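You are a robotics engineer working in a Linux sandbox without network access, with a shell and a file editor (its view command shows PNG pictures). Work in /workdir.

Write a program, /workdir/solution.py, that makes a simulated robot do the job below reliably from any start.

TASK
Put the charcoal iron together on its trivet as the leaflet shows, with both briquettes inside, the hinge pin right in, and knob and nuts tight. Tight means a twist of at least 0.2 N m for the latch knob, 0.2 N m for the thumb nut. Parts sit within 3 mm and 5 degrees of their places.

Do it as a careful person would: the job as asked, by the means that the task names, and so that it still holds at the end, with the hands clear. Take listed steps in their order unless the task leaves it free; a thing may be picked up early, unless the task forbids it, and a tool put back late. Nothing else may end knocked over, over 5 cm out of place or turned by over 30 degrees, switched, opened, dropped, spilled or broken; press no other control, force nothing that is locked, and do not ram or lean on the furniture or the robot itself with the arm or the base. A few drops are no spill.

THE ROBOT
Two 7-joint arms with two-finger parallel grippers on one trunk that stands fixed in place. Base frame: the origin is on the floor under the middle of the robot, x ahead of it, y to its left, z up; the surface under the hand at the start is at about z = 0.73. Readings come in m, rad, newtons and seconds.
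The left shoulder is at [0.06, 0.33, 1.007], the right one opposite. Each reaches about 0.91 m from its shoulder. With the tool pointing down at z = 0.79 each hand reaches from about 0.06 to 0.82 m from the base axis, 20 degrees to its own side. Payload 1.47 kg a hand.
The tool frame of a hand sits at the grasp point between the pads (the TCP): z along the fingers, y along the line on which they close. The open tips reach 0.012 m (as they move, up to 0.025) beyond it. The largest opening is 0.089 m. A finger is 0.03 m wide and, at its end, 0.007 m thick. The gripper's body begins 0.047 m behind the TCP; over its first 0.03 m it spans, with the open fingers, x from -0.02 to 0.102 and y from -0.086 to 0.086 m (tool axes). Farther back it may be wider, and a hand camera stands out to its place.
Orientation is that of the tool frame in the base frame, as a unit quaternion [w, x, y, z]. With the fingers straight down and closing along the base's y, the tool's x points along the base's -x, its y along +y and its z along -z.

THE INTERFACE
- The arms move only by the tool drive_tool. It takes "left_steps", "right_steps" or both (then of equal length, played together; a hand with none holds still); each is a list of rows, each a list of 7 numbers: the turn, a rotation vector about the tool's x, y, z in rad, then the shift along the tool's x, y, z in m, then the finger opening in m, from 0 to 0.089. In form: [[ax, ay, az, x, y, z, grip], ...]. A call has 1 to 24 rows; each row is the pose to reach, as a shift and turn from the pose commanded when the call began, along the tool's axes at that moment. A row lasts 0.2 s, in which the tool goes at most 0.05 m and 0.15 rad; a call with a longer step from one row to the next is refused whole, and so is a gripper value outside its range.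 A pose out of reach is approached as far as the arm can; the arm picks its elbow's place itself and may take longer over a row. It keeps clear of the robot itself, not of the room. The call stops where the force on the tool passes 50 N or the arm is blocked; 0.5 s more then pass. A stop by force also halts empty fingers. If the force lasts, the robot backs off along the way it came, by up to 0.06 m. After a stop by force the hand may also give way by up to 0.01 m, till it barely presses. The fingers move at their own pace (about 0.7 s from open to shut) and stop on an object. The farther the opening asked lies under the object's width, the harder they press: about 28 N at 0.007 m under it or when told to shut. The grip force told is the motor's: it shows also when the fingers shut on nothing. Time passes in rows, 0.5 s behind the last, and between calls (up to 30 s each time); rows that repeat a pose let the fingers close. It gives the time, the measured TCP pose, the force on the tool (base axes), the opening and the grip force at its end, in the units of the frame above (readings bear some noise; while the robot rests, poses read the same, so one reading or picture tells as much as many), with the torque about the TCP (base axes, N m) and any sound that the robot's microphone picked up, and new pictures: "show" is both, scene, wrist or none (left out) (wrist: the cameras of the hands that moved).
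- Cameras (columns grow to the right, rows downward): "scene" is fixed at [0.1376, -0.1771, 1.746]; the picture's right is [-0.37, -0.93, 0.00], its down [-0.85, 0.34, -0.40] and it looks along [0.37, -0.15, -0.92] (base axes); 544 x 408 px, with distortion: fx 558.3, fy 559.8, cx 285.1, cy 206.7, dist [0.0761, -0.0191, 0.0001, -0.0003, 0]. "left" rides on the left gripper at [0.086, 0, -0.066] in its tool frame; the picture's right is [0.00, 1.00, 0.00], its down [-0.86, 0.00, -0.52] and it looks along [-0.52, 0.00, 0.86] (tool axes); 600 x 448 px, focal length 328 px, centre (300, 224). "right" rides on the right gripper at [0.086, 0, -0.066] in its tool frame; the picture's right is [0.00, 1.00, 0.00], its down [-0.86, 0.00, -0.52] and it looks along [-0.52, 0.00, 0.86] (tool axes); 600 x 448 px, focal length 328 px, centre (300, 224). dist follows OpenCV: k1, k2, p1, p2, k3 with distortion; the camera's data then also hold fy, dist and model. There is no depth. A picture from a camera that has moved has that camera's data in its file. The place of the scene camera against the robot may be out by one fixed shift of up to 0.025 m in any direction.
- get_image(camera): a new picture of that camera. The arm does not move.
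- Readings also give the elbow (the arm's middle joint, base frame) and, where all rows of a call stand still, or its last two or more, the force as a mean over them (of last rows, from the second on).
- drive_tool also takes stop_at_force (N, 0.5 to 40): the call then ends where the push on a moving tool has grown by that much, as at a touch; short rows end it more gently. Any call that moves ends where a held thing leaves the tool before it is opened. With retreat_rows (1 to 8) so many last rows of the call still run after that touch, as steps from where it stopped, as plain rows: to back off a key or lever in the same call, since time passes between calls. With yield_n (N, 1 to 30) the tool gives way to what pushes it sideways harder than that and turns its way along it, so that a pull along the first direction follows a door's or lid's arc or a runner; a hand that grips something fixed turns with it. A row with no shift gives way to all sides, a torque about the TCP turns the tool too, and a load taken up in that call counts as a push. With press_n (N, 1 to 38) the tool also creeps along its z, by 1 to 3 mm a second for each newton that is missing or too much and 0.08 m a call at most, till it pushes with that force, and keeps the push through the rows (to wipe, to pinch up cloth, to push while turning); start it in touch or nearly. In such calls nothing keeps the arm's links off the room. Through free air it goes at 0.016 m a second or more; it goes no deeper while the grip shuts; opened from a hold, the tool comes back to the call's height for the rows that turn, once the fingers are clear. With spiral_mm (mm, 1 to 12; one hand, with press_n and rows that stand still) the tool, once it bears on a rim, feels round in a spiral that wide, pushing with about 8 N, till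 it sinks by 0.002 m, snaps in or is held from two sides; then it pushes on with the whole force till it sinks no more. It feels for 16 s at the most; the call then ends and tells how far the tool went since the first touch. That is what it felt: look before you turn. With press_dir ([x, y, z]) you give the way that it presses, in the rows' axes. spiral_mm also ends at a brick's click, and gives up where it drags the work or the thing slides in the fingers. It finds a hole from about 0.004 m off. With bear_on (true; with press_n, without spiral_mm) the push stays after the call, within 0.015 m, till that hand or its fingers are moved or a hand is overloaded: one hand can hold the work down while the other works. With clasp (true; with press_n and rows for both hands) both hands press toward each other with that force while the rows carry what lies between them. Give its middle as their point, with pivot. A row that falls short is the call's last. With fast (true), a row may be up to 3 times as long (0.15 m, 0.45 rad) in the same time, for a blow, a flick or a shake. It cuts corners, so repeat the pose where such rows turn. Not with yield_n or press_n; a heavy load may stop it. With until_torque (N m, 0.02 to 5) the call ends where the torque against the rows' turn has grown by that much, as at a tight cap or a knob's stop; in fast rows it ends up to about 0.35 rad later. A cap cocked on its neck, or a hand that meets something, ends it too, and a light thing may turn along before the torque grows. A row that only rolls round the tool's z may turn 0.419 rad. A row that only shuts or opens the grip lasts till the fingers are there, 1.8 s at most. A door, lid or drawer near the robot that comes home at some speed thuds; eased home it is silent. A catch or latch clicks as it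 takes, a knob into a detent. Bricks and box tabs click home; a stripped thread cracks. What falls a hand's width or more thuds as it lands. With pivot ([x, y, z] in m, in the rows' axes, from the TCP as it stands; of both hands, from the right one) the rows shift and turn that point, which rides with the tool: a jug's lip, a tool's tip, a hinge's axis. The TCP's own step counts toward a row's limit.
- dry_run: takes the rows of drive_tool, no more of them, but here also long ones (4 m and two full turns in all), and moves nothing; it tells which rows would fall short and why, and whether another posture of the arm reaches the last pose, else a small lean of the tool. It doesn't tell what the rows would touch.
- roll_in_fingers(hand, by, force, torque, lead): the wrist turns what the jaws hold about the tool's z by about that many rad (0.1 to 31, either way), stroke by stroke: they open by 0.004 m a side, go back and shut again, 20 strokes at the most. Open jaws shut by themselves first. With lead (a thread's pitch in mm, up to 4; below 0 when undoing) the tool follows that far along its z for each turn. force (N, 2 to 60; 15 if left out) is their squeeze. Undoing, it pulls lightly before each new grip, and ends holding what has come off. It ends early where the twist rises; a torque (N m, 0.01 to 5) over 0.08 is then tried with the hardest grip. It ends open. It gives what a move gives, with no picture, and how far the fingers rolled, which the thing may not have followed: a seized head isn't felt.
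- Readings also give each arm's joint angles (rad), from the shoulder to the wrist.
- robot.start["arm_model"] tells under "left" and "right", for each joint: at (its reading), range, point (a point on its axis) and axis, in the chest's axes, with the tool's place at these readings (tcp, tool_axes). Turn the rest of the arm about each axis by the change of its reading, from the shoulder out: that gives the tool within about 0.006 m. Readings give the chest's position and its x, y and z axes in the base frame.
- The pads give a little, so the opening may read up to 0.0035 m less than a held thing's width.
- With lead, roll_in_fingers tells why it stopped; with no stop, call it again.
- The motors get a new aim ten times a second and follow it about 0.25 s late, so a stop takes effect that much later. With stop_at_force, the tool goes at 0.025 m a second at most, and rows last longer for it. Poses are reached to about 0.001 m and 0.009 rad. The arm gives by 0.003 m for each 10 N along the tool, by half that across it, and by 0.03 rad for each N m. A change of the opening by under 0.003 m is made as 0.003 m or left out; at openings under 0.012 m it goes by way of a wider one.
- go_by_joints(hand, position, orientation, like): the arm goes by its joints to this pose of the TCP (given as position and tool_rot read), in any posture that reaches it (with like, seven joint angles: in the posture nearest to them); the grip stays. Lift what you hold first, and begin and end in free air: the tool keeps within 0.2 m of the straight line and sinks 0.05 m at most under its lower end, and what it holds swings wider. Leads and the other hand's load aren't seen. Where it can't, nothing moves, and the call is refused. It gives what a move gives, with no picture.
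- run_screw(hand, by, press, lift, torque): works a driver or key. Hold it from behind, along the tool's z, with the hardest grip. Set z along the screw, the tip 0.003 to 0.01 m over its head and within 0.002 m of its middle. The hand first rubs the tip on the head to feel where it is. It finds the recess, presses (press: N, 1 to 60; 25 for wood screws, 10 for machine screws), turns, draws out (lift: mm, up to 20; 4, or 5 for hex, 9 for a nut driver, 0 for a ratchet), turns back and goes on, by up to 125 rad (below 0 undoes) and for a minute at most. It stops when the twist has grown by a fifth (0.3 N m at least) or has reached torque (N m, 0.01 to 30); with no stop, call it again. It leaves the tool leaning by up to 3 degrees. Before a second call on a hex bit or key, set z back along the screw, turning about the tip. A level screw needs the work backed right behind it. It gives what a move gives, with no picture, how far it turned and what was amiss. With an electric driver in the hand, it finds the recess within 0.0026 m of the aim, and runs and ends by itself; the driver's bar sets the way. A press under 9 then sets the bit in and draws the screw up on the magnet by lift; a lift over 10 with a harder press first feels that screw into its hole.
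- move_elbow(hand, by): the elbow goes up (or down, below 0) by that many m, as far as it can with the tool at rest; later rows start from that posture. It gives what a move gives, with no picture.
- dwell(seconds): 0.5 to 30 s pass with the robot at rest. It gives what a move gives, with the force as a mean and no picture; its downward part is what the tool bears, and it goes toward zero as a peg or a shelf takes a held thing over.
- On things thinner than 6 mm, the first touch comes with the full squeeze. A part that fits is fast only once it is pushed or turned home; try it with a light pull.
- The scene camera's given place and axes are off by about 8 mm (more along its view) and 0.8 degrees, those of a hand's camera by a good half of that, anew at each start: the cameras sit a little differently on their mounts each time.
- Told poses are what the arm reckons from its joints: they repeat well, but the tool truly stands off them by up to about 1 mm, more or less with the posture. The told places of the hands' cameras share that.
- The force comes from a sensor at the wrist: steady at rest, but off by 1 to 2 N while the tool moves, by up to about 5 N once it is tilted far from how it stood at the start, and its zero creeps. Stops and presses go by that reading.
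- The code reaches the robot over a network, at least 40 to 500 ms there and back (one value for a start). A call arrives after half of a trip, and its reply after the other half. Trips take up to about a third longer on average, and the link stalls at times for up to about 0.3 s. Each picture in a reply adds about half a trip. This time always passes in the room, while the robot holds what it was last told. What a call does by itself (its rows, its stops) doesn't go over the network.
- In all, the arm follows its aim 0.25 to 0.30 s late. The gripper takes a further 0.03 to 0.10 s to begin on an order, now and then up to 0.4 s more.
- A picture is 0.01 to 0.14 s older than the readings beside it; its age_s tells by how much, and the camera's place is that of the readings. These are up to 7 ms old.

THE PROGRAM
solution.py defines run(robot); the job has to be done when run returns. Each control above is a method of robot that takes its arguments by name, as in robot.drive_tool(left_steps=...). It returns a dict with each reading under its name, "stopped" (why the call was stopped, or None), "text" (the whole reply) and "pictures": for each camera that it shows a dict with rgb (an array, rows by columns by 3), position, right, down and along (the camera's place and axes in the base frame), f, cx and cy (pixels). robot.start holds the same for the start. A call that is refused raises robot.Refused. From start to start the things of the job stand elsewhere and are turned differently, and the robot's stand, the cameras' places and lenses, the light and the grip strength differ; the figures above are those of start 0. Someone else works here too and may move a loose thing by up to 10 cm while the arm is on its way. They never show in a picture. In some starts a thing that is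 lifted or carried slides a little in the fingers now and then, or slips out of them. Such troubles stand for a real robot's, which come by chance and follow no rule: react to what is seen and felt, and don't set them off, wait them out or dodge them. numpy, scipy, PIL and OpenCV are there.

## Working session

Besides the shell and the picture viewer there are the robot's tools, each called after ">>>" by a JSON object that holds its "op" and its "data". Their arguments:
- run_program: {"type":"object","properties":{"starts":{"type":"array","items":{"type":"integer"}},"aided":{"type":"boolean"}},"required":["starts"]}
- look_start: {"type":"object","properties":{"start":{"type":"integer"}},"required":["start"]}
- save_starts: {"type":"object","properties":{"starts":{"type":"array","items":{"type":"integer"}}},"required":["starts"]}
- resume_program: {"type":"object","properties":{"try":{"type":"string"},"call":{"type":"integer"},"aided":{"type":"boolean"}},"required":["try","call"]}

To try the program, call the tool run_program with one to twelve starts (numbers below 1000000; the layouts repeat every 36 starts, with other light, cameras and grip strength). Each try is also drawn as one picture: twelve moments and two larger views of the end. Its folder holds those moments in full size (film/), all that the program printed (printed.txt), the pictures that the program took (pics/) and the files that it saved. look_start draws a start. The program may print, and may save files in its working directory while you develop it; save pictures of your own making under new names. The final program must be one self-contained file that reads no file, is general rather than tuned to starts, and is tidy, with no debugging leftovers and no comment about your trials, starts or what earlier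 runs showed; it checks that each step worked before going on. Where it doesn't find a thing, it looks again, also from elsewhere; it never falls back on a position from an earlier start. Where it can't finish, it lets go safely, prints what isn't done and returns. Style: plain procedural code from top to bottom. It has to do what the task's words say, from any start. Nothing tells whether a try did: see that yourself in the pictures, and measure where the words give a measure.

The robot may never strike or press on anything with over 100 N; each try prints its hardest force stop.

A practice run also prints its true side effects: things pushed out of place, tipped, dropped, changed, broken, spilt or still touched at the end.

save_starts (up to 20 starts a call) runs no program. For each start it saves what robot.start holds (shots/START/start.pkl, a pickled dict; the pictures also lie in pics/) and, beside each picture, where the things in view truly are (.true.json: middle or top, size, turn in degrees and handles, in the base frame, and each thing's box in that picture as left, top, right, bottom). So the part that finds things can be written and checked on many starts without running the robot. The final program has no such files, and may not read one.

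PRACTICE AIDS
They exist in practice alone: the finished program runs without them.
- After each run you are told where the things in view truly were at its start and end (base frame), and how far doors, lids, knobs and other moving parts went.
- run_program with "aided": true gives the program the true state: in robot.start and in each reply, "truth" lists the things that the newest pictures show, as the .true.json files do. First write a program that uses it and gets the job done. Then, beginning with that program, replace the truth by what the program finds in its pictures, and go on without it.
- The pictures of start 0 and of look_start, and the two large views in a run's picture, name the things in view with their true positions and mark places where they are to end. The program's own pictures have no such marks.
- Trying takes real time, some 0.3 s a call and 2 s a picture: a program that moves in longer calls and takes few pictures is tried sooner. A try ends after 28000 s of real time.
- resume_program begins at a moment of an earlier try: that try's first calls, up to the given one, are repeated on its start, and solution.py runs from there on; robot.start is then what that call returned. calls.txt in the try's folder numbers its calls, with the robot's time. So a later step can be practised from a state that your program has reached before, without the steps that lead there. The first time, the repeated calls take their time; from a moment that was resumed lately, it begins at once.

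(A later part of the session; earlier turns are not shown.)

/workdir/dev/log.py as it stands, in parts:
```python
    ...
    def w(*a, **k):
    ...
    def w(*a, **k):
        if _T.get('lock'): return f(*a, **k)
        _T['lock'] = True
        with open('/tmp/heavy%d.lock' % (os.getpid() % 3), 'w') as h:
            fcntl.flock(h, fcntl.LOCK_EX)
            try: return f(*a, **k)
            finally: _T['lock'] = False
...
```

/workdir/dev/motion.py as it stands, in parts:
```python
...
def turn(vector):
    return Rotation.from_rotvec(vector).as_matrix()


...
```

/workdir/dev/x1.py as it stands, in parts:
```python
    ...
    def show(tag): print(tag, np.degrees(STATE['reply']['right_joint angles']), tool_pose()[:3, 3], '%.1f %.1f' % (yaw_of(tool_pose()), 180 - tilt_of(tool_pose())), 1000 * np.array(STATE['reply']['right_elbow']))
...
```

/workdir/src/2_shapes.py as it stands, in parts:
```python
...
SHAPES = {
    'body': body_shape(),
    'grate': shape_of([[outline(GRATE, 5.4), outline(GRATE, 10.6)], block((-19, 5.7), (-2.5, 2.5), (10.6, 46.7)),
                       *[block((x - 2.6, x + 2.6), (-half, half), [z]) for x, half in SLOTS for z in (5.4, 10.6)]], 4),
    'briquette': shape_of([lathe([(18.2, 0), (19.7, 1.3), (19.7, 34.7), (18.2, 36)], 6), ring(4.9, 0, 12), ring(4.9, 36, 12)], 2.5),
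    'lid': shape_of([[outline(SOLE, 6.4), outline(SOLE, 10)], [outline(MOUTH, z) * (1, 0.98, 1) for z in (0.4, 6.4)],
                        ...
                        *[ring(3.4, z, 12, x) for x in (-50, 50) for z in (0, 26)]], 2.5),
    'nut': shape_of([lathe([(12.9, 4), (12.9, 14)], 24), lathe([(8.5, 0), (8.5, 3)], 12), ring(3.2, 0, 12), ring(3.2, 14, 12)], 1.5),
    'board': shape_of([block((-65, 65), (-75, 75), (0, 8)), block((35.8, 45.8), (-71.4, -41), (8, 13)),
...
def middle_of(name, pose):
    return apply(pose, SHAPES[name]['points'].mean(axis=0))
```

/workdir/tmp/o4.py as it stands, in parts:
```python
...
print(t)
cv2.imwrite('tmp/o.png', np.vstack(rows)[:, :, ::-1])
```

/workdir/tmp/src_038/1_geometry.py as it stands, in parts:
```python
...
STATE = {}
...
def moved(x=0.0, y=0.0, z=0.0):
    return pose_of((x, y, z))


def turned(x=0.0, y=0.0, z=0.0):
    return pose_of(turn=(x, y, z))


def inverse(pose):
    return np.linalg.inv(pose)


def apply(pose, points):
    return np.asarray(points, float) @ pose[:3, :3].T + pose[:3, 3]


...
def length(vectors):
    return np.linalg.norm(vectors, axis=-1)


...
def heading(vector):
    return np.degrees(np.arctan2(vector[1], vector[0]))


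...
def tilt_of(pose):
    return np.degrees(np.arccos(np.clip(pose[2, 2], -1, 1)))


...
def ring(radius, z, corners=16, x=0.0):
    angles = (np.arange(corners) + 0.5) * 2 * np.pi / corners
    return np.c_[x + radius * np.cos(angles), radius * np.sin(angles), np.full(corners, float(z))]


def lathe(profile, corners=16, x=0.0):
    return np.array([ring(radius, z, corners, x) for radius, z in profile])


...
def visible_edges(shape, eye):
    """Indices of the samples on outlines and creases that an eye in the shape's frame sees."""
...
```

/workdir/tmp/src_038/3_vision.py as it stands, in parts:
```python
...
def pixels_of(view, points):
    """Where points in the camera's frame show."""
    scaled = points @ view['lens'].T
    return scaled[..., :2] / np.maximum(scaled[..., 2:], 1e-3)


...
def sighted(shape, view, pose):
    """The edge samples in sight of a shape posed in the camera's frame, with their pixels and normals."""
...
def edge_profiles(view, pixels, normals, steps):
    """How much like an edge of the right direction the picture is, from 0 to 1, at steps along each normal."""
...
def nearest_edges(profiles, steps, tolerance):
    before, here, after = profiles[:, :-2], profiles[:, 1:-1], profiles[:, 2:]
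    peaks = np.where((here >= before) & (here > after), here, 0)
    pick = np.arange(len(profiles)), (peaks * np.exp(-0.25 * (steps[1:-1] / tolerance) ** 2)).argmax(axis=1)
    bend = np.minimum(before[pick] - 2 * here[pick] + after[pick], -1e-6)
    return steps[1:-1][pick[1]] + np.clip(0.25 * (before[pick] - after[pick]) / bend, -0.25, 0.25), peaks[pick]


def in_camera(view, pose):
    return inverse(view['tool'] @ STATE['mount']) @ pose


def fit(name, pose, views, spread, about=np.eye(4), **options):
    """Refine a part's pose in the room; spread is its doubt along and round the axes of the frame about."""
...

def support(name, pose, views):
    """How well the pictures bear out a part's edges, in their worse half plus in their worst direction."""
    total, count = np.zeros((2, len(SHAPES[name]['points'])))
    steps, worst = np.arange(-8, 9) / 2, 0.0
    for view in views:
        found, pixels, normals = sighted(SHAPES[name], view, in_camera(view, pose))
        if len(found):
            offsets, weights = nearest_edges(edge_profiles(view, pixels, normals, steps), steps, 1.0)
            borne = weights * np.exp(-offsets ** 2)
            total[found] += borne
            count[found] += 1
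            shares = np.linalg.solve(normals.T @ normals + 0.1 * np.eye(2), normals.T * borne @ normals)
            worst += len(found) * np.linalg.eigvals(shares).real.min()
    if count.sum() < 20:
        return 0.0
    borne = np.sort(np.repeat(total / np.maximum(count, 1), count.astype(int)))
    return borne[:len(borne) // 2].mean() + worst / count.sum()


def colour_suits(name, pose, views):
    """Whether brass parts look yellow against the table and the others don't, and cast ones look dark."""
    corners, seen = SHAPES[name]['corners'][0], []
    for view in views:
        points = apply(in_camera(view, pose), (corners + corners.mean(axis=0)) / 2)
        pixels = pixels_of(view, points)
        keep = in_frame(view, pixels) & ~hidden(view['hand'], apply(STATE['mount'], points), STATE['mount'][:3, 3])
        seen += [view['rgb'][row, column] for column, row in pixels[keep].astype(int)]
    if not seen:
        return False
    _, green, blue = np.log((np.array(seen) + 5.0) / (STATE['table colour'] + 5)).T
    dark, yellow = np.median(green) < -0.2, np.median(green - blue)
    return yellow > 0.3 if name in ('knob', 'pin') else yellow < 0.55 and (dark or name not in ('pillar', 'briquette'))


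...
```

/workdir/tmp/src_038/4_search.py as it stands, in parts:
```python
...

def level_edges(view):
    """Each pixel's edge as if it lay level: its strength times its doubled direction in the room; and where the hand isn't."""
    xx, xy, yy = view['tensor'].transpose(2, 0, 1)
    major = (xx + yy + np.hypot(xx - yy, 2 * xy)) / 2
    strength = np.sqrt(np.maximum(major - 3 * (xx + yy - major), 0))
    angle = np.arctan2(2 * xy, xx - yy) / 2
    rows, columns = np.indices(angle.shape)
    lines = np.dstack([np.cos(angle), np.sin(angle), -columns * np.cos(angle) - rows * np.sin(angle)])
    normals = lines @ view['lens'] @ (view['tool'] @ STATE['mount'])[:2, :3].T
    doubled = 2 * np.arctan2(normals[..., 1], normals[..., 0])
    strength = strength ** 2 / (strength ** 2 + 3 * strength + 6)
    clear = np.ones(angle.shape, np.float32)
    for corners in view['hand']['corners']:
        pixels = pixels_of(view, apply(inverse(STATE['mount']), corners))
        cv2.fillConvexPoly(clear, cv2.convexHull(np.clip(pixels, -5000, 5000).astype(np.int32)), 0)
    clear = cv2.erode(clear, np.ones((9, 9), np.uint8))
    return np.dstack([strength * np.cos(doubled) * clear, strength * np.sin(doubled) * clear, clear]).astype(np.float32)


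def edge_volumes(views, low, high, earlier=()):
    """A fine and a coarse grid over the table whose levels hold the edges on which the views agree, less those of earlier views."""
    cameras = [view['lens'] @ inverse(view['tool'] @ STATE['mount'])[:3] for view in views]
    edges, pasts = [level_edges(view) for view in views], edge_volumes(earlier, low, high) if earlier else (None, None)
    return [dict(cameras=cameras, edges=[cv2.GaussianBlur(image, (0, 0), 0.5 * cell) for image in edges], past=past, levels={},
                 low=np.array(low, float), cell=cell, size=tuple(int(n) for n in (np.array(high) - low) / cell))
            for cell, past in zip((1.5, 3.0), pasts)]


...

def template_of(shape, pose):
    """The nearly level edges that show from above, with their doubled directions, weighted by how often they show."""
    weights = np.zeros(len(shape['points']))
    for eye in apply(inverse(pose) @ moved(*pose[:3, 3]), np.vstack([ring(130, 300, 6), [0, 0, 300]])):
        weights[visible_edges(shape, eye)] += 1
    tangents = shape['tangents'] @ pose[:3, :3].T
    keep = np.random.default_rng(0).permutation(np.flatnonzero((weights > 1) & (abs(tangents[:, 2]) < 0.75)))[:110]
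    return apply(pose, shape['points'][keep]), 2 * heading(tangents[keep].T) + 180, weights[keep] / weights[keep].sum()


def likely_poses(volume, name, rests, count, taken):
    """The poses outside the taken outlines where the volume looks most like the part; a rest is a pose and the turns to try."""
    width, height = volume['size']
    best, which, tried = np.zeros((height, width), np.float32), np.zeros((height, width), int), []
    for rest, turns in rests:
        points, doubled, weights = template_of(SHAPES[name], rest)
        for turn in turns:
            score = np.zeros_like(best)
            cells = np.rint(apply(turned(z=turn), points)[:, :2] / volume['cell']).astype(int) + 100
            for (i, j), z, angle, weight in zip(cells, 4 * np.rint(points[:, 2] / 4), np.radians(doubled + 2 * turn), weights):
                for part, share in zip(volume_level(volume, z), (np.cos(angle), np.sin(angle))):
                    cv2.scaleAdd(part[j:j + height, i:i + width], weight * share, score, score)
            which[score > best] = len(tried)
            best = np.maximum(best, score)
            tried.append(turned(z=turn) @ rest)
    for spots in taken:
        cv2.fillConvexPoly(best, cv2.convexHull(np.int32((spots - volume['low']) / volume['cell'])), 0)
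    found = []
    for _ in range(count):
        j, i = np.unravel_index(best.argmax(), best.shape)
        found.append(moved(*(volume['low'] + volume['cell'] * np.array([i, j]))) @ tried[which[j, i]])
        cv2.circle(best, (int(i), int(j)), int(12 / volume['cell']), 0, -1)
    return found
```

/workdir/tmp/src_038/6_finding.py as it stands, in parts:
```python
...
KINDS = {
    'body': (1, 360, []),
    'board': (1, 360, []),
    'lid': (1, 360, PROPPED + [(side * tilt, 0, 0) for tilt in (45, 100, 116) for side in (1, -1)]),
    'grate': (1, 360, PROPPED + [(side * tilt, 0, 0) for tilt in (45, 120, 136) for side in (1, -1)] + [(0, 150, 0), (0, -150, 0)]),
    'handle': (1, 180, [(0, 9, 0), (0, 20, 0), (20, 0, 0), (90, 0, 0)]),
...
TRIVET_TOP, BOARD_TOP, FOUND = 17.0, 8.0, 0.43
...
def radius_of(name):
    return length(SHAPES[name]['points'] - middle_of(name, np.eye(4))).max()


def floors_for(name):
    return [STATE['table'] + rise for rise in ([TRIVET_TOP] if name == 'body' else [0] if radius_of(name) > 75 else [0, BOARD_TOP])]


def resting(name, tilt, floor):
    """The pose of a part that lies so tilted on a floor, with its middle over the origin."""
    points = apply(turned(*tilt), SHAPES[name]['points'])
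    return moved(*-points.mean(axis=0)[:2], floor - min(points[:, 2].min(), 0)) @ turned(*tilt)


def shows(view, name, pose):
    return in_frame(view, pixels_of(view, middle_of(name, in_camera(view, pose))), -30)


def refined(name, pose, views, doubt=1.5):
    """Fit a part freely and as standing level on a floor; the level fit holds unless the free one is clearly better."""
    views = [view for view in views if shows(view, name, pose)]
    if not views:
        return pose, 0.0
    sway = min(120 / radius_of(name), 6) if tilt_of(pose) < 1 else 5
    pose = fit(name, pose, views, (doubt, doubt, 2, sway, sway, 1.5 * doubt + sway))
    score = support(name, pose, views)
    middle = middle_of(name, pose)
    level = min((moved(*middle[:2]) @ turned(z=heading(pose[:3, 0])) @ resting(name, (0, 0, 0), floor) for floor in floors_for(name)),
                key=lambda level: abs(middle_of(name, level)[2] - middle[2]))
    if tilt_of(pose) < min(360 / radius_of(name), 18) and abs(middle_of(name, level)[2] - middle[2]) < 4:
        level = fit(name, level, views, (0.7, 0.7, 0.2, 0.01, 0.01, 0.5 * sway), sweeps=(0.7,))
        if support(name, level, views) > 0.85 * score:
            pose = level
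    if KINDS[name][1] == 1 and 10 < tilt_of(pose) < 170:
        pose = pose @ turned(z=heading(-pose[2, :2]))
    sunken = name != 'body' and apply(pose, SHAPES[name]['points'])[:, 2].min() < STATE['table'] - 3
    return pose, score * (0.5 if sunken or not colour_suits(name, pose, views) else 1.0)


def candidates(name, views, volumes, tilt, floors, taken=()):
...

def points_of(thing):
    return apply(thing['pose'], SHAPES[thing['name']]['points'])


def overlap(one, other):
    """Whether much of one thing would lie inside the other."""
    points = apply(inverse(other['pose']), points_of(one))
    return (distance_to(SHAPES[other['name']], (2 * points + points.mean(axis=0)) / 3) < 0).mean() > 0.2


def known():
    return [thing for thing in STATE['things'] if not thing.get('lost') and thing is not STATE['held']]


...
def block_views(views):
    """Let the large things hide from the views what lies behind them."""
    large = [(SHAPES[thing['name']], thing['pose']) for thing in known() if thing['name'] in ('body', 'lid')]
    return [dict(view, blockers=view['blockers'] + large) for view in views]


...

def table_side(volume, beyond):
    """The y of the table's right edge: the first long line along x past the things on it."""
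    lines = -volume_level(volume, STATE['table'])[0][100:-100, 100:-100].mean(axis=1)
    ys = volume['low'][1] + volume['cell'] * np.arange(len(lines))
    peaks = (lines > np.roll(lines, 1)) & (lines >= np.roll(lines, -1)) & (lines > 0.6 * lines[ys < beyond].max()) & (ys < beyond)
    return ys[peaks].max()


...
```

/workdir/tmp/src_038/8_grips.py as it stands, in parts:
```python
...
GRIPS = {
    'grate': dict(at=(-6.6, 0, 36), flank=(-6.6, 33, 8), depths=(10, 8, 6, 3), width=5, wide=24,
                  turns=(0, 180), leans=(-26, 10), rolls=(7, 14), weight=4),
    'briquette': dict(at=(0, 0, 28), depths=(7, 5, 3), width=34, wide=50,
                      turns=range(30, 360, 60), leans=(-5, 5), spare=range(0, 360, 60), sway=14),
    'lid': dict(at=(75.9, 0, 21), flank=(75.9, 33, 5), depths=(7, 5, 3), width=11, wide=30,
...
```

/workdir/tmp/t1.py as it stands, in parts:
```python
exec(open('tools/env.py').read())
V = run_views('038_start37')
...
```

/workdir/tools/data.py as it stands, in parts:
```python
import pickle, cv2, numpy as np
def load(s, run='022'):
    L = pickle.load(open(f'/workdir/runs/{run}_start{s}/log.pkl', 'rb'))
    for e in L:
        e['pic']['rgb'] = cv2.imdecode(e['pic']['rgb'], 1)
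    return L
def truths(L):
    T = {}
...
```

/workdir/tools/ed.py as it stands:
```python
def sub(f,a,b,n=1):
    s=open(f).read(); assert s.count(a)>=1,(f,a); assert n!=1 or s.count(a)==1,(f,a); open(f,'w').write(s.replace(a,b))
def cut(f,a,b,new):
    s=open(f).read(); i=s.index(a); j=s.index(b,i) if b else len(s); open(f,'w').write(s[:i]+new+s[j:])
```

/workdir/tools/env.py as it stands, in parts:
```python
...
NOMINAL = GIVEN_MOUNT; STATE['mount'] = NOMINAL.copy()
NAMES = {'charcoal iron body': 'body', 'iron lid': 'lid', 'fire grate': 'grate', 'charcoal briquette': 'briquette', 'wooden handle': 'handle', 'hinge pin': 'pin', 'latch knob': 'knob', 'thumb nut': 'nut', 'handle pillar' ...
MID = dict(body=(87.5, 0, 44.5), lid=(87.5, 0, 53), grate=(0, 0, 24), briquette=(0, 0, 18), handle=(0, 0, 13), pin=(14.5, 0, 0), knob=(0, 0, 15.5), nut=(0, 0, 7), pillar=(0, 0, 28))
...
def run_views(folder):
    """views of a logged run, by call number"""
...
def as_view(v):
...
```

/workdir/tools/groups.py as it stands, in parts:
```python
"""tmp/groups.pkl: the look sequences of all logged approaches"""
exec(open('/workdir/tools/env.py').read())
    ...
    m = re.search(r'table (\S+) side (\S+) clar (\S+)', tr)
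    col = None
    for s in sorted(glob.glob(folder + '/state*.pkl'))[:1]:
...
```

```bash
cd /workdir && python3 - <<'E'
exec(open('tools/ed.py').read())
cut('src/3_vision.py', "def support(name, pose, views):", "def colour_suits", '''def borne_out(name, pose, view):
    """A part's edge samples in sight, their normals, and how well the picture bears out each."""
    found, pixels, normals = sighted(SHAPES[name], view, in_camera(view, pose))
    if not len(found):
        return found, normals, np.zeros(0)
    steps = np.arange(-8, 9) / 2
    offsets, weights = nearest_edges(edge_profiles(view, pixels, normals, steps), steps, 1.0)
    return found, normals, weights * np.exp(-offsets ** 2)


def support(name, pose, views):
    """How well the pictures bear out a part's edges, in their worse half plus in their worst direction."""
    (total, count), worst = np.zeros((2, len(SHAPES[name]['points']))), 0.0
    for found, normals, borne in (borne_out(name, pose, view) for view in views):
        total[found] += borne
        count[found] += 1
        shares = np.linalg.solve(normals.T @ normals + 0.1 * np.eye(2), normals.T * borne @ normals)
        worst += len(found) * np.linalg.eigvals(shares).real.min()
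    if count.sum() < 20:
        return 0.0
    borne = np.sort(np.repeat(total / np.maximum(count, 1), count.astype(int)))
    return borne[:len(borne) // 2].mean() + worst / count.sum()


''')
sub('src/4_search.py', '''    edges, pasts = [level_edges(view) for view in views], edge_volumes(earlier, low, high) if earlier else (None, None)
    return [dict(cameras=cameras, edges=[cv2.GaussianBlur(image, (0, 0), 0.5 * cell) for image in edges], past=past, levels={},
''', '''    edges, pasts = [level_edges(view) for view in views], edge_volumes(earlier, low, high) if earlier else (None, None)
    blur = 0.5 * max(np.mean([view['lens'][0, 0] / ((view['tool'] @ STATE['mount'])[2, 3] - STATE['table']) for view in views]) - 0.2, 1)
    return [dict(cameras=cameras, edges=[cv2.GaussianBlur(image, (0, 0), blur * cell) for image in edges], past=past, levels={},
''')
sub('src/2_shapes.py', "lathe([(8.5, 0), (8.5, 3)], 12)", "lathe([(8.5, 0), (8.5, 4)], 18)")
E
cat > tmp/rc.py <<'E'
exec(open('tools/env.py').read())
cv2.setNumThreads(1)
G = pickle.load(open('tmp/groups.pkl', 'rb'))
part = int(sys.argv[1]); out = []; cache = {}
for gi, g in enumerate(G):
    if gi % 2 != part or len(g['calls']) < 1: continue
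    normal = not g['found'] and g['dist'] < 20 and (g['truth']['tilt'] < 10 or g['name'] == 'pin')
    if normal and gi % 3: continue
    if g['run'] not in cache: cache = {g['run']: run_views(g['run'])}
    V = cache[g['run']]; STATE.update(g['state'])
    ws = [as_view(V[c]) for c in g['calls'][:2]]
    thing = STATE['things'][g['index']]; name = thing['name']
    t0 = time.time()
    views = block_views(ws)
    spot = middle_of(name, thing['pose']); reach = radius_of(name) + 14
    volumes = edge_volumes(views, spot[:2] - reach, spot[:2] + reach)
    low = points_of(thing)[:, 2].min()
    floors = floors_for(name) + [low] * bool(low > STATE['table'] + 14)
    P, s = refined(name, thing['pose'], views, 2.5)
    cs = [dict(name=name, pose=P, score=s)] + [c for tilt in [(0, 0, 0)] + KINDS[name][2] for c in candidates(name, views, volumes, tilt, floors)]
    if name == 'nut':
        cs += [dict(zip(('pose', 'score'), refined(name, c['pose'] @ moved(z=18) @ turned(x=180), views)), name=name) for c in sorted(cs, key=lambda c: -c['score'])[:1] + cs[:1]]
    for c in cs:
        c['borne'] = [borne_out(name, c['pose'], v)[2] for v in views]
        c['away'] = length(middle_of(name, c['pose']) - spot); c['overlap'] = any(overlap(c, o) for o in known() if o is not thing)
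        c['colour'] = colour_suits(name, c['pose'], views); c['low'] = points_of(c)[:, 2].min() - STATE['table']
        tr = [x for x in V[g['calls'][:2][-1]]['truth'] if NAMES.get(x['name']) == name]
        tr = min(tr, key=lambda x: length(1000 * np.array(x['centre']) - spot)) if tr else None
        c['err'] = length(apply(c['pose'], MID[name]) + (0, 0, 1.5) - 1000 * np.array(tr['centre'])) if tr else 999
        c['terr'] = abs(tilt_of(c['pose']) - (tr['tilt'] if name != 'pin' else abs(tr['tilt'] - 90))) if tr else 999
        if name in ('pillar', 'briquette', 'handle') and tr: c['terr'] = abs(abs(tilt_of(c['pose']) - 90) - abs(tr['tilt'] - 90))
    out.append(dict(g, gi=gi, cs=cs, normal=normal, time=time.time() - t0, nviews=len(ws)))
pickle.dump(out, open('tmp/rc%d.pkl' % part, 'wb'))
E
(OMP_NUM_THREADS=1 OPENBLAS_NUM_THREADS=1 timeout 3000 python3 tmp/rc.py 0 & OMP_NUM_THREADS=1 OPENBLAS_NUM_THREADS=1 timeout 3000 python3 tmp/rc.py 1; wait) 2>&1 | tail
```

```text
Traceback (most recent call last):
  File "/workdir/tmp/rc.py", line 10, in <module>
    V = cache[g['run']]; STATE.update(g['state'])
                                      ~^^^^^^^^^
KeyError: 'state'
Traceback (most recent call last):
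  File "/workdir/tmp/rc.py", line 10, in <module>
    V = cache[g['run']]; STATE.update(g['state'])
                                      ~^^^^^^^^^
KeyError: 'state'
```

```bash
cd /workdir && sed -i "s/if gi % 2 != part or len(g\['calls'\]) < 1: continue/if gi % 2 != part or 'state' not in g: continue/" tmp/rc.py && python3 -c "
import pickle
from collections import Counter
print(Counter(g['run'] for g in pickle.load(open('tmp/groups.pkl','rb')) if 'state' not in g))" && (OMP_NUM_THREADS=1 OPENBLAS_NUM_THREADS=1 timeout 3000 python3 tmp/rc.py 0 & OMP_NUM_THREADS=1 OPENBLAS_NUM_THREADS=1 timeout 3000 python3 tmp/rc.py 1; wait) 2>&1 | tail
```

```text
Counter({'033_start5': 27, '033_start9': 26, '036_start42': 24, '033_start10': 22, '036_start45': 22, '036_start46': 15, '033_start2': 13})
```

```bash
cd /workdir && python3 - <<'E'
exec(open('tools/ed.py').read())
cut('tools/groups.py', "    col = None", "pickle.dump", '''    col = np.median(np.vstack([cv2.imread(V[k]['file'])[:280:4, ::4, ::-1].reshape(-1, 3) for k in ks[:12]]), axis=0)
    for g in out:
        if g['run'] == run and m: g['state'] = {'table': float(m[1]), 'side': float(m[2]), 'clarity': float(m[3]), 'table colour': col}
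''')
E
python3 tools/groups.py >/dev/null; cat > tmp/rc_an.py <<'E'
exec(open('tools/env.py').read())
R = sorted(pickle.load(open('tmp/rc0.pkl','rb')) + pickle.load(open('tmp/rc1.pkl','rb')), key=lambda g: g['gi'])
print(len(R), 'time', np.mean([g['time'] for g in R]), np.max([g['time'] for g in R]))
def good(c): return c['err'] < 4.5 and c['terr'] < 16
def ev(c, b): return sum((x - b).sum() for x in c['borne'])
rules = {'inc': lambda c, g: c is g['cs'][0], 'score': lambda c, g: c['score']}
for b in (0.15, 0.2, 0.25, 0.3, 0.35): rules['ev%.2f' % b] = lambda c, g, b=b: ev(c, b)
for b in (0.15, 0.2, 0.25): rules['evs%.2f' % b] = lambda c, g, b=b: ev(c, b) * c['score'] ** 0.5
real = [g for g in R if min(c['err'] for c in g['cs']) < 12]
print('real', len(real), 'with a good candidate', sum(any(good(c) for c in g['cs']) for g in real))
for n, f in rules.items():
    bad = [g for g in real if not good(max([c for c in g['cs'] if c['away'] < 20 and not c['overlap']] or g['cs'][:1], key=lambda c: f(c, g)))]
    print(n, len(bad), [(g['gi'], g['name'][:3]) + ('N',) * g['normal'] for g in bad])
E
(OMP_NUM_THREADS=1 OPENBLAS_NUM_THREADS=1 timeout 3000 python3 tmp/rc.py 0 & OMP_NUM_THREADS=1 OPENBLAS_NUM_THREADS=1 timeout 3000 python3 tmp/rc.py 1; wait) 2>&1 | tail; python3 tmp/rc_an.py
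```

```text
265 time 2.075626001717909 9.317625045776367
real 230 with a good candidate 223
inc 44 [(47, 'kno'), (107, 'kno'), (108, 'kno'), (109, 'kno'), (110, 'kno'), (126, 'bri', 'N'), (132, 'pin', 'N'), (134, 'pin'), (155, 'nut'), (211, 'gra'), (275, 'lid'), (276, 'lid'), (294, 'nut'), (295, 'nut'), (296, 'nut'), (305, 'nut'), (306, 'nut'), (307, 'nut'), (308, 'nut'), (309, 'nut'), (310, 'nut'), (311, 'nut'), (312, 'nut'), (313, 'nut'), (314, 'nut'), (315, 'nut'), (316, 'nut'), (354, 'nut'), (356, 'nut'), (357, 'nut'), (358, 'nut'), (359, 'nut'), (360, 'nut'), (361, 'nut'), (362, 'nut'), (363, 'nut'), (364, 'nut'), (365, 'nut'), (366, 'nut'), (375, 'kno'), (376, 'kno'), (377, 'kno'), (378, 'kno'), (379, 'kno')]
score 22 [(85, 'nut'), (107, 'kno'), (108, 'kno'), (109, 'kno'), (126, 'bri', 'N'), (134, 'pin'), (155, 'nut'), (295, 'nut'), (296, 'nut'), (313, 'nut'), (315, 'nut'), (349, 'pil'), (354, 'nut'), (356, 'nut'), (357, 'nut'), (358, 'nut'), (359, 'nut'), (360, 'nut'), (362, 'nut'), (365, 'nut'), (375, 'kno'), (378, 'kno')]
ev0.15 13 [(85, 'nut'), (107, 'kno'), (108, 'kno'), (109, 'kno'), (120, 'han', 'N'), (126, 'bri', 'N'), (134, 'pin'), (155, 'nut'), (188, 'nut'), (296, 'nut'), (354, 'nut'), (375, 'kno'), (378, 'kno')]
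ev0.20 13 [(85, 'nut'), (107, 'kno'), (108, 'kno'), (109, 'kno'), (120, 'han', 'N'), (126, 'bri', 'N'), (134, 'pin'), (155, 'nut'), (188, 'nut'), (296, 'nut'), (354, 'nut'), (375, 'kno'), (378, 'kno')]
ev0.25 13 [(85, 'nut'), (107, 'kno'), (108, 'kno'), (109, 'kno'), (120, 'han', 'N'), (126, 'bri', 'N'), (134, 'pin'), (155, 'nut'), (188, 'nut'), (296, 'nut'), (354, 'nut'), (375, 'kno'), (378, 'kno')]
ev0.30 13 [(85, 'nut'), (107, 'kno'), (108, 'kno'), (109, 'kno'), (120, 'han', 'N'), (126, 'bri', 'N'), (134, 'pin'), (155, 'nut'), (188, 'nut'), (296, 'nut'), (354, 'nut'), (375, 'kno'), (378, 'kno')]
ev0.35 13 [(85, 'nut'), (107, 'kno'), (108, 'kno'), (109, 'kno'), (120, 'han', 'N'), (126, 'bri', 'N'), (134, 'pin'), (155, 'nut'), (188, 'nut'), (296, 'nut'), (354, 'nut'), (375, 'kno'), (378, 'kno')]
evs0.15 12 [(85, 'nut'), (107, 'kno'), (108, 'kno'), (109, 'kno'), (126, 'bri', 'N'), (134, 'pin'), (155, 'nut'), (188, 'nut'), (296, 'nut'), (354, 'nut'), (375, 'kno'), (378, 'kno')]
evs0.20 12 [(85, 'nut'), (107, 'kno'), (108, 'kno'), (109, 'kno'), (126, 'bri', 'N'), (134, 'pin'), (155, 'nut'), (188, 'nut'), (296, 'nut'), (354, 'nut'), (375, 'kno'), (378, 'kno')]
evs0.25 12 [(85, 'nut'), (107, 'kno'), (108, 'kno'), (109, 'kno'), (126, 'bri', 'N'), (134, 'pin'), (155, 'nut'), (188, 'nut'), (296, 'nut'), (354, 'nut'), (375, 'kno'), (378, 'kno')]
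```

```bash
cd /workdir
cat > tmp/rc_an2.py <<'E'
exec(open('tools/env.py').read())
R = sorted(pickle.load(open('tmp/rc0.pkl','rb')) + pickle.load(open('tmp/rc1.pkl','rb')), key=lambda g: g['gi'])
def good(c): return c['err'] < 4.5 and c['terr'] < 16
def ev(c, b=0.25): return sum((x - b).sum() for x in c['borne'])
for g in R:
    if g['gi'] in (85,107,108,109,120,126,134,155,188,296,354,375,378):
        cs = sorted([c for c in g['cs'] if c['away'] < 20 and not c['overlap']] or g['cs'][:1], key=lambda c: -ev(c))
        gd = sorted([c for c in g['cs'] if good(c)], key=lambda c: -ev(c))
        f = lambda c: 'ev%.0f s%.2f t%.0f err%.1f low%.1f aw%.0f ov%d' % (ev(c), c['score'], tilt_of(c['pose']), c['err'], c['low'], c['away'], c['overlap'])
        print(g['gi'], g['run'], g['calls'][:2], g['name'], 'truetilt', g['truth']['tilt'], '| best', f(cs[0]), '| good', f(gd[0]) if gd else None)
E
python3 tmp/rc_an2.py
```

```text
85 033_start9 [646] nut truetilt 0 | best ev30 s0.59 t5 err16.7 low4.5 aw17 ov0 | good ev21 s0.33 t6 err4.2 low2.0 aw4 ov0
107 035_start4 [291, 294] knob truetilt 123 | best ev17 s0.25 t110 err11.5 low9.7 aw12 ov0 | good None
108 035_start4 [316, 319] knob truetilt 123 | best ev22 s0.31 t57 err11.8 low-1.6 aw15 ov0 | good None
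109 035_start4 [335, 338] knob truetilt 121 | best ev18 s0.30 t58 err13.0 low4.1 aw7 ov0 | good None
120 035_start41 [424, 426] handle truetilt 0 | best ev114 s0.69 t85 err3.1 low-1.0 aw2 ov0 | good ev112 s0.87 t0 err2.0 low-0.6 aw0 ov0
126 035_start42 [135, 138] briquette truetilt 0 | best ev102 s0.88 t0 err4.6 low0.8 aw0 ov0 | good None
134 035_start42 [282] pin truetilt 90 | best ev2 s0.05 t0 err20.7 low-0.0 aw17 ov0 | good ev66 s0.90 t0 err3.6 low0.0 aw24 ov0
155 036_start42 [636] nut truetilt 0 | best ev22 s0.64 t140 err5.4 low-2.8 aw5 ov0 | good None
188 036_start46 [185] nut truetilt 0 | best ev32 s0.56 t6 err13.0 low7.0 aw13 ov0 | good ev29 s0.65 t0 err3.0 low-0.4 aw3 ov0
296 038_start4 [849] nut truetilt 90 | best ev18 s0.14 t107 err34.6 low173.9 aw19 ov0 | good None
354 038_start43 [785, 788] nut truetilt 180 | best ev63 s0.69 t155 err5.4 low0.5 aw3 ov0 | good ev132 s0.94 t176 err4.3 low3.5 aw2 ov1
375 038_start46 [269, 271] knob truetilt 90 | best ev22 s0.34 t65 err10.5 low7.2 aw5 ov0 | good None
378 038_start46 [510, 513] knob truetilt 90 | best ev26 s0.35 t63 err10.9 low-1.4 aw8 ov0 | good ev-32 s0.11 t96 err3.5 low-0.7 aw2 ov0
```

```bash
cd /workdir && python3 - <<'E'
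exec(open('tools/ed.py').read())
cut('src/6_finding.py', "def refined(", "def points_of", '''def settled(name, pose, views):
    """A tilted part's pose, shifted along the line of sight till it touches the table or the board, if it nearly does."""
    points = apply(pose, SHAPES[name]['points'])
    gaps = points[:, 2] - STATE['table']
    for board in (thing['pose'] for thing in known() if thing['name'] == 'board'):
        gaps = gaps - BOARD_TOP * (abs(apply(inverse(board), points)[:, :2]) < (63, 73)).all(axis=1)
    if abs(gaps.min()) > 5.5:
        return pose
    sight = np.mean([(view['tool'] @ STATE['mount'])[:3, 3] for view in views], axis=0) - points.mean(axis=0)
    return fit(name, moved(*-gaps.min() * sight / sight[2]) @ pose, views, (0.7, 0.7, 0.05, 1, 1, 1), sweeps=(0.7,))


def refined(name, pose, views, doubt=1.5):
    """Fit a part freely and as resting on a floor; the resting fit holds unless the free one is clearly better."""
    views = [view for view in views if shows(view, name, pose)]
    if not views:
        return pose, 0.0
    sway = min(120 / radius_of(name), 6) if tilt_of(pose) < 1 else 5
    pose = fit(name, pose, views, (doubt, doubt, 2, sway, sway, 1.5 * doubt + sway))
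    score = support(name, pose, views)
    middle = middle_of(name, pose)
    level = min((moved(*middle[:2]) @ turned(z=heading(pose[:3, 0])) @ resting(name, (0, 0, 0), floor) for floor in floors_for(name)),
                key=lambda level: abs(middle_of(name, level)[2] - middle[2]))
    if tilt_of(pose) < min(360 / radius_of(name), 18) and abs(middle_of(name, level)[2] - middle[2]) < 4:
        rested = fit(name, level, views, (0.7, 0.7, 0.2, 0.01, 0.01, 0.5 * sway), sweeps=(0.7,))
    else:
        rested = settled(name, pose, views) if tilt_of(pose) > 18 else pose
    if support(name, rested, views) > 0.85 * score:
        pose = rested
    if KINDS[name][1] == 1 and 10 < tilt_of(pose) < 170:
        pose = pose @ turned(z=heading(-pose[2, :2]))
    sunken = name != 'body' and apply(pose, SHAPES[name]['points'])[:, 2].min() < STATE['table'] - 3
    return pose, score * (0.5 if sunken or not colour_suits(name, pose, views) else 1.0)


def candidates(name, views, volumes, tilt, floors, taken=(), sectors=0):
    """Fits of a part so tilted at the likeliest places, or else the likeliest one for each of some sectors of its turn."""
    count, period, _ = KINDS[name]
    volume = volumes[int(radius_of(name) > 50)]
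    turns = np.arange(0, 360 if tilt[1] % 180 or tilt[0] else period, np.degrees(2 * volume['cell'] / radius_of(name)))
    poses = [pose for sector in np.array_split(turns, np.clip(len(turns) // 4, 1, sectors or 1))
             for pose in likely_poses(volume, name, [(resting(name, tilt, floor), sector) for floor in floors],
                                      1 if sectors else count + (2 if any(tilt) else 4), taken)]
    fits = [refined(name, pose, views, doubt) for pose in poses for doubt in ((1.5, 4) if volume['past'] else (1.5,))]
    return [dict(name=name, pose=pose, score=score) for pose, score in fits]


''')
E
python3 - <<'E'
exec(open('/workdir/tools/ed.py').read())
sub('/workdir/tmp/rc.py', "'state' not in g: continue", "'state' not in g or len(g['calls']) < 2: continue")
sub('/workdir/tmp/rc.py', "candidates(name, views, volumes, tilt, floors)]", "candidates(name, views, volumes, tilt, floors, sectors=8 if radius_of(name) < 50 else 3)]")
sub('/workdir/tmp/rc.py', "if normal and gi % 3: continue", "if normal and gi % 5: continue")
E
(OMP_NUM_THREADS=1 OPENBLAS_NUM_THREADS=1 timeout 560 python3 tmp/rc.py 0 & OMP_NUM_THREADS=1 OPENBLAS_NUM_THREADS=1 timeout 560 python3 tmp/rc.py 1; wait) 2>&1 | tail; python3 tmp/rc_an.py | cut -c1-400
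```

```text
207 time 3.254614506366748 10.144428014755249
real 185 with a good candidate 183
inc 40 [(47, 'kno'), (107, 'kno'), (108, 'kno'), (109, 'kno'), (110, 'kno'), (125, 'bri', 'N'), (211, 'gra'), (275, 'lid'), (276, 'lid'), (294, 'nut'), (295, 'nut'), (305, 'nut'), (306, 'nut'), (307, 'nut'), (308, 'nut'), (309, 'nut'), (310, 'nut'), (311, 'nut'), (312, 'nut'), (313, 'nut'), (314, 'nut'), (315, 'nut'), (316, 'nut'), (354, 'nut'), (356, 'nut'), (357, 'nut'), (358, 'nut'), (359, 'nut
score 14 [(125, 'bri', 'N'), (295, 'nut'), (313, 'nut'), (315, 'nut'), (356, 'nut'), (357, 'nut'), (358, 'nut'), (359, 'nut'), (360, 'nut'), (362, 'nut'), (365, 'nut'), (375, 'kno'), (378, 'kno'), (379, 'kno')]
ev0.15 4 [(125, 'bri', 'N'), (375, 'kno'), (378, 'kno'), (379, 'kno')]
ev0.20 4 [(125, 'bri', 'N'), (375, 'kno'), (378, 'kno'), (379, 'kno')]
ev0.25 4 [(125, 'bri', 'N'), (375, 'kno'), (378, 'kno'), (379, 'kno')]
ev0.30 4 [(125, 'bri', 'N'), (375, 'kno'), (378, 'kno'), (379, 'kno')]
ev0.35 4 [(125, 'bri', 'N'), (375, 'kno'), (378, 'kno'), (379, 'kno')]
evs0.15 4 [(125, 'bri', 'N'), (375, 'kno'), (378, 'kno'), (379, 'kno')]
evs0.20 4 [(125, 'bri', 'N'), (375, 'kno'), (378, 'kno'), (379, 'kno')]
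evs0.25 4 [(125, 'bri', 'N'), (375, 'kno'), (378, 'kno'), (379, 'kno')]
```

```bash
cd /workdir && cat > tmp/o5.py <<'E'
exec(open('tools/env.py').read())
R = sorted(pickle.load(open('tmp/rc0.pkl','rb')) + pickle.load(open('tmp/rc1.pkl','rb')), key=lambda g: g['gi'])
def ev(c, b=0.25): return sum((x - b).sum() for x in c['borne'])
V = run_views('038_start46'); rows = []
for g in R:
    if g['gi'] in (375, 377, 378, 379):
        STATE.update(g['state']); w = as_view(V[g['calls'][1]]); ims = []
        t = [t for t in V[g['calls'][1]]['truth'] if t['name']=='latch knob'][0]
        cam = in_camera(w, moved(*1000*np.array(t['centre']))); px = pixels_of(w, cam[:3,3]); r = 27*328/cam[2,3]
        M = np.array([[150/r,0,150-150/r*px[0]],[0,150/r,150-150/r*px[1]]])
        cs = sorted(g['cs'], key=lambda c: -ev(c))
        near = sorted([c for c in cs if c['terr'] < 20], key=lambda c: c['err'])
        for c in cs[:2] + near[:3]:
            im = cv2.warpAffine((255*(w['rgb']/255.)**0.8).astype(np.uint8), M, (300,300), flags=cv2.INTER_CUBIC)
            for p in sighted(SHAPES['knob'], w, in_camera(w, c['pose']))[1]: cv2.circle(im, tuple(np.rint(M @ [*p,1]).astype(int)), 1, (0,255,0), -1)
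            cv2.putText(im, 'ev%.0f s%.2f t%.0f e%.1f' % (ev(c), c['score'], tilt_of(c['pose']), c['err']), (5, 15), 0, .5, (255,255,255))
            ims.append(im)
        rows.append(np.hstack(ims))
cv2.imwrite('tmp/o.png', np.vstack(rows)[:, :, ::-1])
E
python3 tmp/o5.py
```

```text
(no output)
```

View /workdir/tmp/o.png

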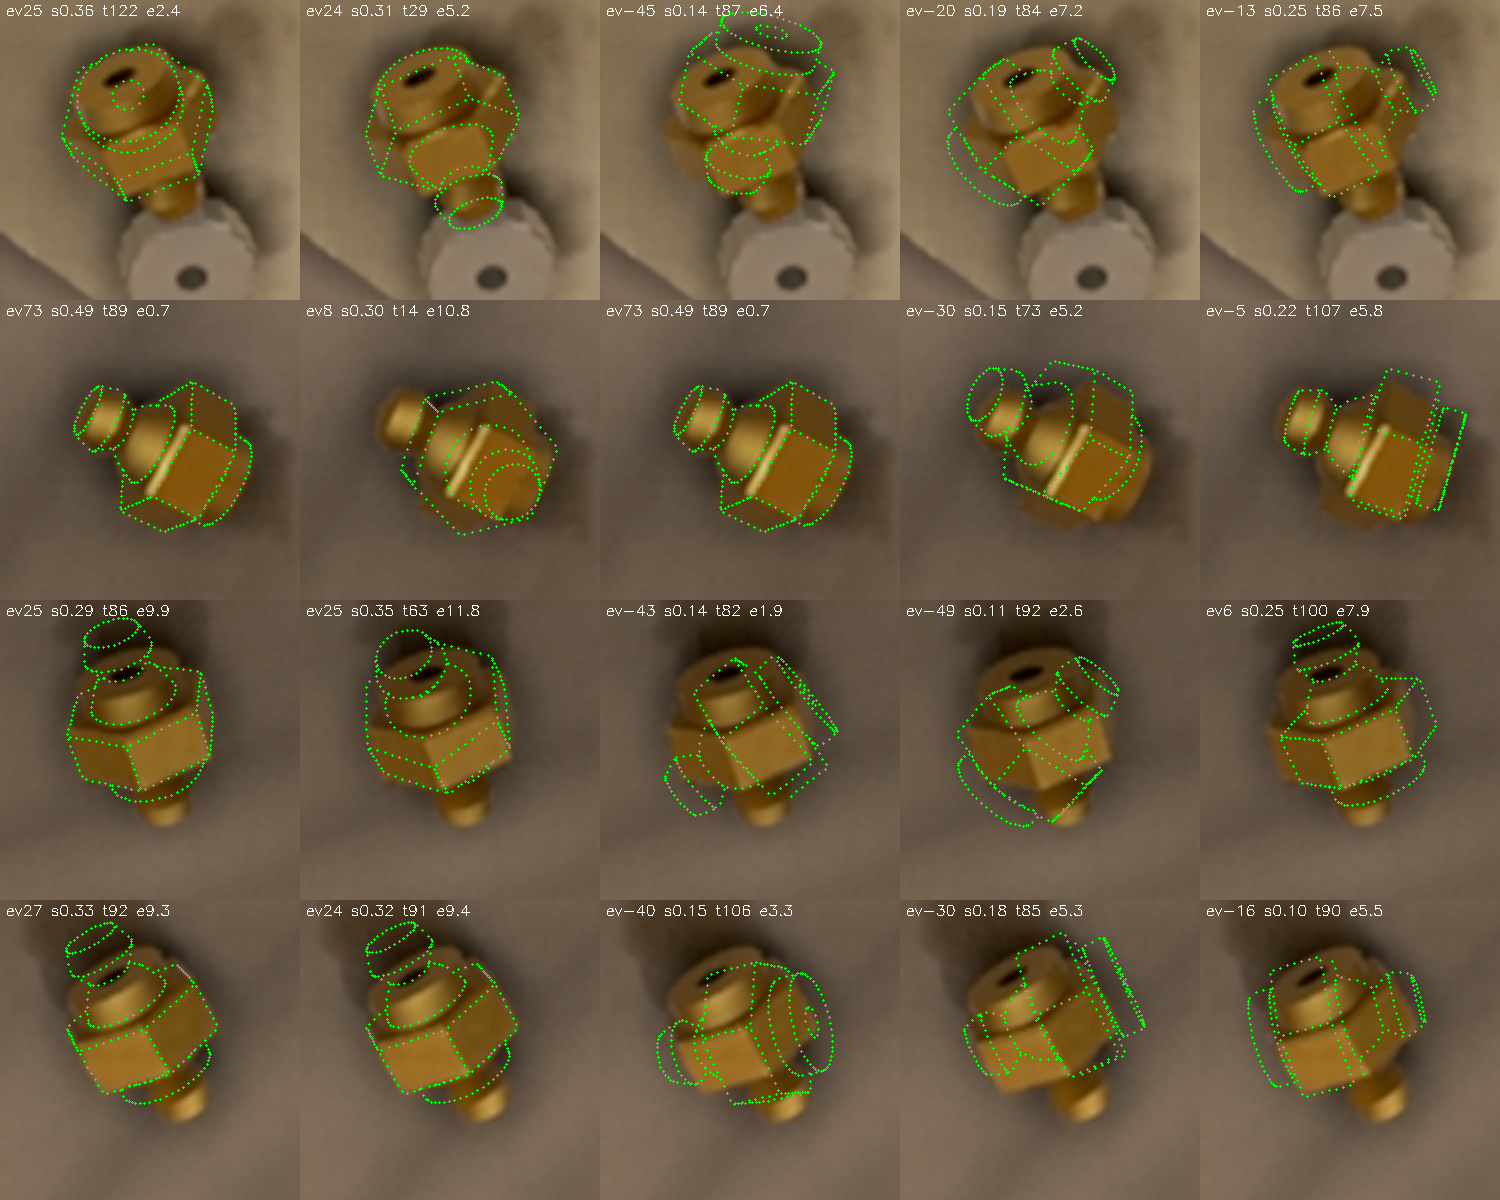

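```bash
cd /workdir && python3 - <<'E'
exec(open('tools/ed.py').read())
cut('src/4_search.py', "def template_of(", "def likely_poses", '''def template_of(shape, pose, eyes):
    """The edges that show to eyes so placed against the part, with their doubled directions if level, weighted by how often they show."""
    weights = np.zeros(len(shape['points']))
    for eye in apply(inverse(pose) @ moved(*pose[:3, 3]), eyes):
        weights[visible_edges(shape, eye)] += 1
    tangents, sight = shape['tangents'] @ pose[:3, :3].T, eyes.mean(axis=0)
    tangents -= tangents[:, 2:] * sight / sight[2]
    keep = np.random.default_rng(0).permutation(np.flatnonzero((weights > len(eyes) / 5) & (length(tangents) > 0.66)))[:110]
    return apply(pose, shape['points'][keep]), 2 * heading(tangents[keep].T) + 180, weights[keep] / weights[keep].sum()


''')
sub('src/4_search.py', "template_of(SHAPES[name], rest)", "template_of(SHAPES[name], rest, apply(turned(z=-turns.mean()), volume.get('eyes', ALL_ROUND)))")
sub('src/4_search.py', "def level_edges(view):", "ALL_ROUND = np.vstack([ring(130, 300, 6), [0, 0, 300]])\n\n\ndef level_edges(view):")
sub('src/3_vision.py', "def colour_suits(", '''def evidence(name, pose, views):
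    """How much of the pictures a part explains: the sum by which its edges are borne out better than by chance."""
    return sum((borne_out(name, pose, view)[2] - 0.25).sum() for view in views)


def colour_suits(''')
sub('src/3_vision.py', "def in_camera(view, pose):", '''def eye_of(view):
    return (view['tool'] @ STATE['mount'])[:3, 3]


def in_camera(view, pose):''')
sub('src/4_search.py', "((view['tool'] @ STATE['mount'])[2, 3] - STATE['table'])", "(eye_of(view)[2] - STATE['table'])")
sub('src/6_finding.py', "np.mean([(view['tool'] @ STATE['mount'])[:3, 3] for view in views], axis=0)", "np.mean([eye_of(view) for view in views], axis=0)")
sub('src/6_finding.py', "def table_side(", '''def ways_of_lying(thing, views):
    """Fits of a part on its spot, tilted and turned in every way and also end for end; the best comes first."""
    def ranked(found):
        found = [other for other in found if length(middle_of(name, other['pose']) - spot) < 20
                 and not any(overlap(other, third) for third in known() if third is not thing and third['name'] != 'board')]
        return sorted(found, key=lambda other: -evidence(name, other['pose'], views))

    name, spot, lowest = thing['name'], middle_of(thing['name'], thing['pose']), points_of(thing)[:, 2].min()
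    volumes = [dict(volume, eyes=np.array([eye_of(view) - spot for view in views]))
               for volume in edge_volumes(views, spot[:2] - radius_of(name) - 14, spot[:2] + radius_of(name) + 14)]
    floors = floors_for(name) + ([lowest] if lowest > STATE['table'] + 14 else [])
    found = ranked([other for tilt in [(0, 0, 0)] + KINDS[name][2]
                    for other in candidates(name, views, volumes, tilt, floors, sectors=8 if radius_of(name) < 50 else 3)])
    flip = moved(z=2 * GRIPS[name]['at'][2]) @ turned(x=180)
    flipped = [refined(name, other['pose'] @ flip, views) for other in found[:3] if name in ('nut', 'knob')]
    return ranked(found[:1] + [dict(name=name, pose=pose, score=score) for pose, score in flipped])


def table_side(''')
cut('tmp/rc.py', "    spot = middle_of", "    for c in cs:", '''    spot = middle_of(name, thing['pose'])
    P, s = refined(name, thing['pose'], views, 2.5)
    cs = [dict(name=name, pose=P, score=s)] + ways_of_lying(thing, views)
''')
sub('tmp/rc.py', "any(overlap(c, o) for o in known() if o is not thing)", "False")
E
(OMP_NUM_THREADS=1 OPENBLAS_NUM_THREADS=1 timeout 570 python3 tmp/rc.py 0 & OMP_NUM_THREADS=1 OPENBLAS_NUM_THREADS=1 timeout 570 python3 tmp/rc.py 1; wait) 2>&1 | tail; python3 tmp/rc_an.py | cut -c1-300 | grep -e '^2' -e real -e score -e ev0.25
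```

```text
207 time 3.40508872990447 9.774706602096558
real 185 with a good candidate 183
score 15 [(107, 'kno'), (125, 'bri', 'N'), (295, 'nut'), (311, 'nut'), (313, 'nut'), (315, 'nut'), (316, 'nut'), (356, 'nut'), (357, 'nut'), (358, 'nut'), (359, 'nut'), (360, 'nut'), (362, 'nut'), (364, 'nut'), (365, 'nut')]
ev0.25 2 [(107, 'kno'), (125, 'bri', 'N')]
```

```bash
cd /workdir && cat > tmp/rc_an3.py <<'E'
exec(open('tools/env.py').read())
R = sorted(pickle.load(open('tmp/rc0.pkl','rb')) + pickle.load(open('tmp/rc1.pkl','rb')), key=lambda g: g['gi'])
def good(c): return c['err'] < 4.5 and c['terr'] < 16
def ev(c, b=0.25): return sum((x - b).sum() for x in c['borne'])
from collections import defaultdict
D = defaultdict(list); M = []
for g in R:
    c = max([c for c in g['cs'] if c['away'] < 20] or g['cs'][:1], key=ev)
    D[g['name'], 'real' if good(c) else 'bad' if c['err'] < 14 else 'ghost'].append((round(c['score'] / g['state']['clarity'], 2), round(np.concatenate(c['borne']).mean(), 2) if sum(map(len, c['borne'])) else 0, g['gi']))
    i = g['cs'][0]
    if c is not i and good(c) and not good(i): M.append((round(ev(c) - ev(i)), round(ev(i)), g['name'][:3]))
for k in sorted(D):
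    v = sorted(D[k], reverse=k[1] != 'real')
    print(k, len(v), [(float(a), float(b), c) for a, b, c in v[:6]])
print('needed switches (gain, incumbent)', sorted(M)[:14])
print('errors of good', {n: np.round(np.percentile([max(g['cs'], key=ev)['err'] for g in R if g['name'] == n and good(max(g['cs'], key=ev))], [50, 90]), 1).tolist() for n in ('nut', 'knob', 'pillar', 'briquette')})
print('incumbent of normal', {n: sorted(round(float(g['cs'][0]['score'] / g['state']['clarity']), 2) for g in R if g['name'] == n and g['normal'])[:3] for n in GRIPS})
E
python3 tmp/rc_an3.py
```

```text
('briquette', 'bad') 1 [(0.74, 0.51, 125)]
('briquette', 'ghost') 2 [(0.21, 0.2, 207), (0.11, 0.13, 206)]
('briquette', 'real') 24 [(0.35, 0.6, 25), (0.48, 0.48, 214), (0.51, 0.52, 75), (0.51, 0.63, 13), (0.55, 0.61, 335), (0.57, 0.6, 90)]
('grate', 'ghost') 5 [(0.33, 0.6, 236), (0.24, 0.67, 231), (0.23, 0.66, 229), (0.2, 0.64, 234), (0.15, 0.48, 233)]
('grate', 'real') 8 [(0.78, 0.43, 210), (0.78, 0.63, 270), (0.86, 0.61, 209), (1.41, 0.74, 203), (1.47, 0.8, 332), (1.48, 0.68, 211)]
('handle', 'real') 8 [(0.9, 0.62, 250), (0.92, 0.58, 120), (1.0, 0.65, 291), (1.01, 0.68, 98), (1.1, 0.68, 289), (1.1, 0.68, 290)]
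('knob', 'bad') 1 [(0.22, 0.28, 107)]
('knob', 'ghost') 2 [(0.37, 0.29, 227), (0.24, 0.21, 226)]
('knob', 'real') 43 [(0.41, 0.6, 340), (0.45, 0.38, 377), (0.52, 0.46, 108), (0.52, 0.62, 264), (0.53, 0.6, 262), (0.56, 0.4, 179)]
('lid', 'real') 11 [(0.48, 0.31, 323), (0.56, 0.37, 371), (0.58, 0.37, 274), (0.61, 0.38, 370), (0.65, 0.39, 276), (0.72, 0.47, 241)]
('nut', 'ghost') 13 [(0.5, 0.39, 390), (0.47, 0.37, 396), (0.42, 0.37, 303), (0.4, 0.43, 400), (0.39, 0.34, 391), (0.39, 0.31, 395)]
('nut', 'real') 50 [(0.79, 0.53, 311), (0.81, 0.54, 364), (0.82, 0.52, 294), (0.82, 0.54, 315), (0.82, 0.57, 36), (0.83, 0.55, 365)]
('pillar', 'real') 24 [(0.31, 0.44, 69), (0.6, 0.45, 350), (0.63, 0.41, 20), (0.66, 0.42, 170), (0.67, 0.44, 349), (0.68, 0.5, 265)]
('pin', 'real') 15 [(0.6, 0.47, 38), (0.81, 0.54, 63), (0.82, 0.55, 373), (0.84, 0.54, 115), (0.85, 0.54, 174), (0.89, 0.58, 17)]
needed switches (gain, incumbent) [(4, 125, 'nut'), (20, 89, 'nut'), (22, 100, 'nut'), (23, 88, 'nut'), (24, 82, 'nut'), (24, 90, 'nut'), (25, 78, 'nut'), (25, 88, 'nut'), (25, 92, 'nut'), (25, 107, 'lid'), (26, 90, 'nut'), (27, 86, 'nut'), (29, 94, 'nut'), (30, 92, 'nut')]
errors of good {'nut': [0.8, 1.6], 'knob': [0.8, 1.9], 'pillar': [1.1, 2.0], 'briquette': [0.8, 1.7]}
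incumbent of normal {'grate': [0.93], 'briquette': [0.82, 0.9, 0.9], 'lid': [0.61, 0.72, 0.81], 'pin': [0.84, 0.92, 0.97], 'knob': [0.92, 0.94, 0.97], 'pillar': [0.66, 0.66, 0.84], 'handle': [0.93], 'nut': [1.08, 1.09, 1.2]}
```

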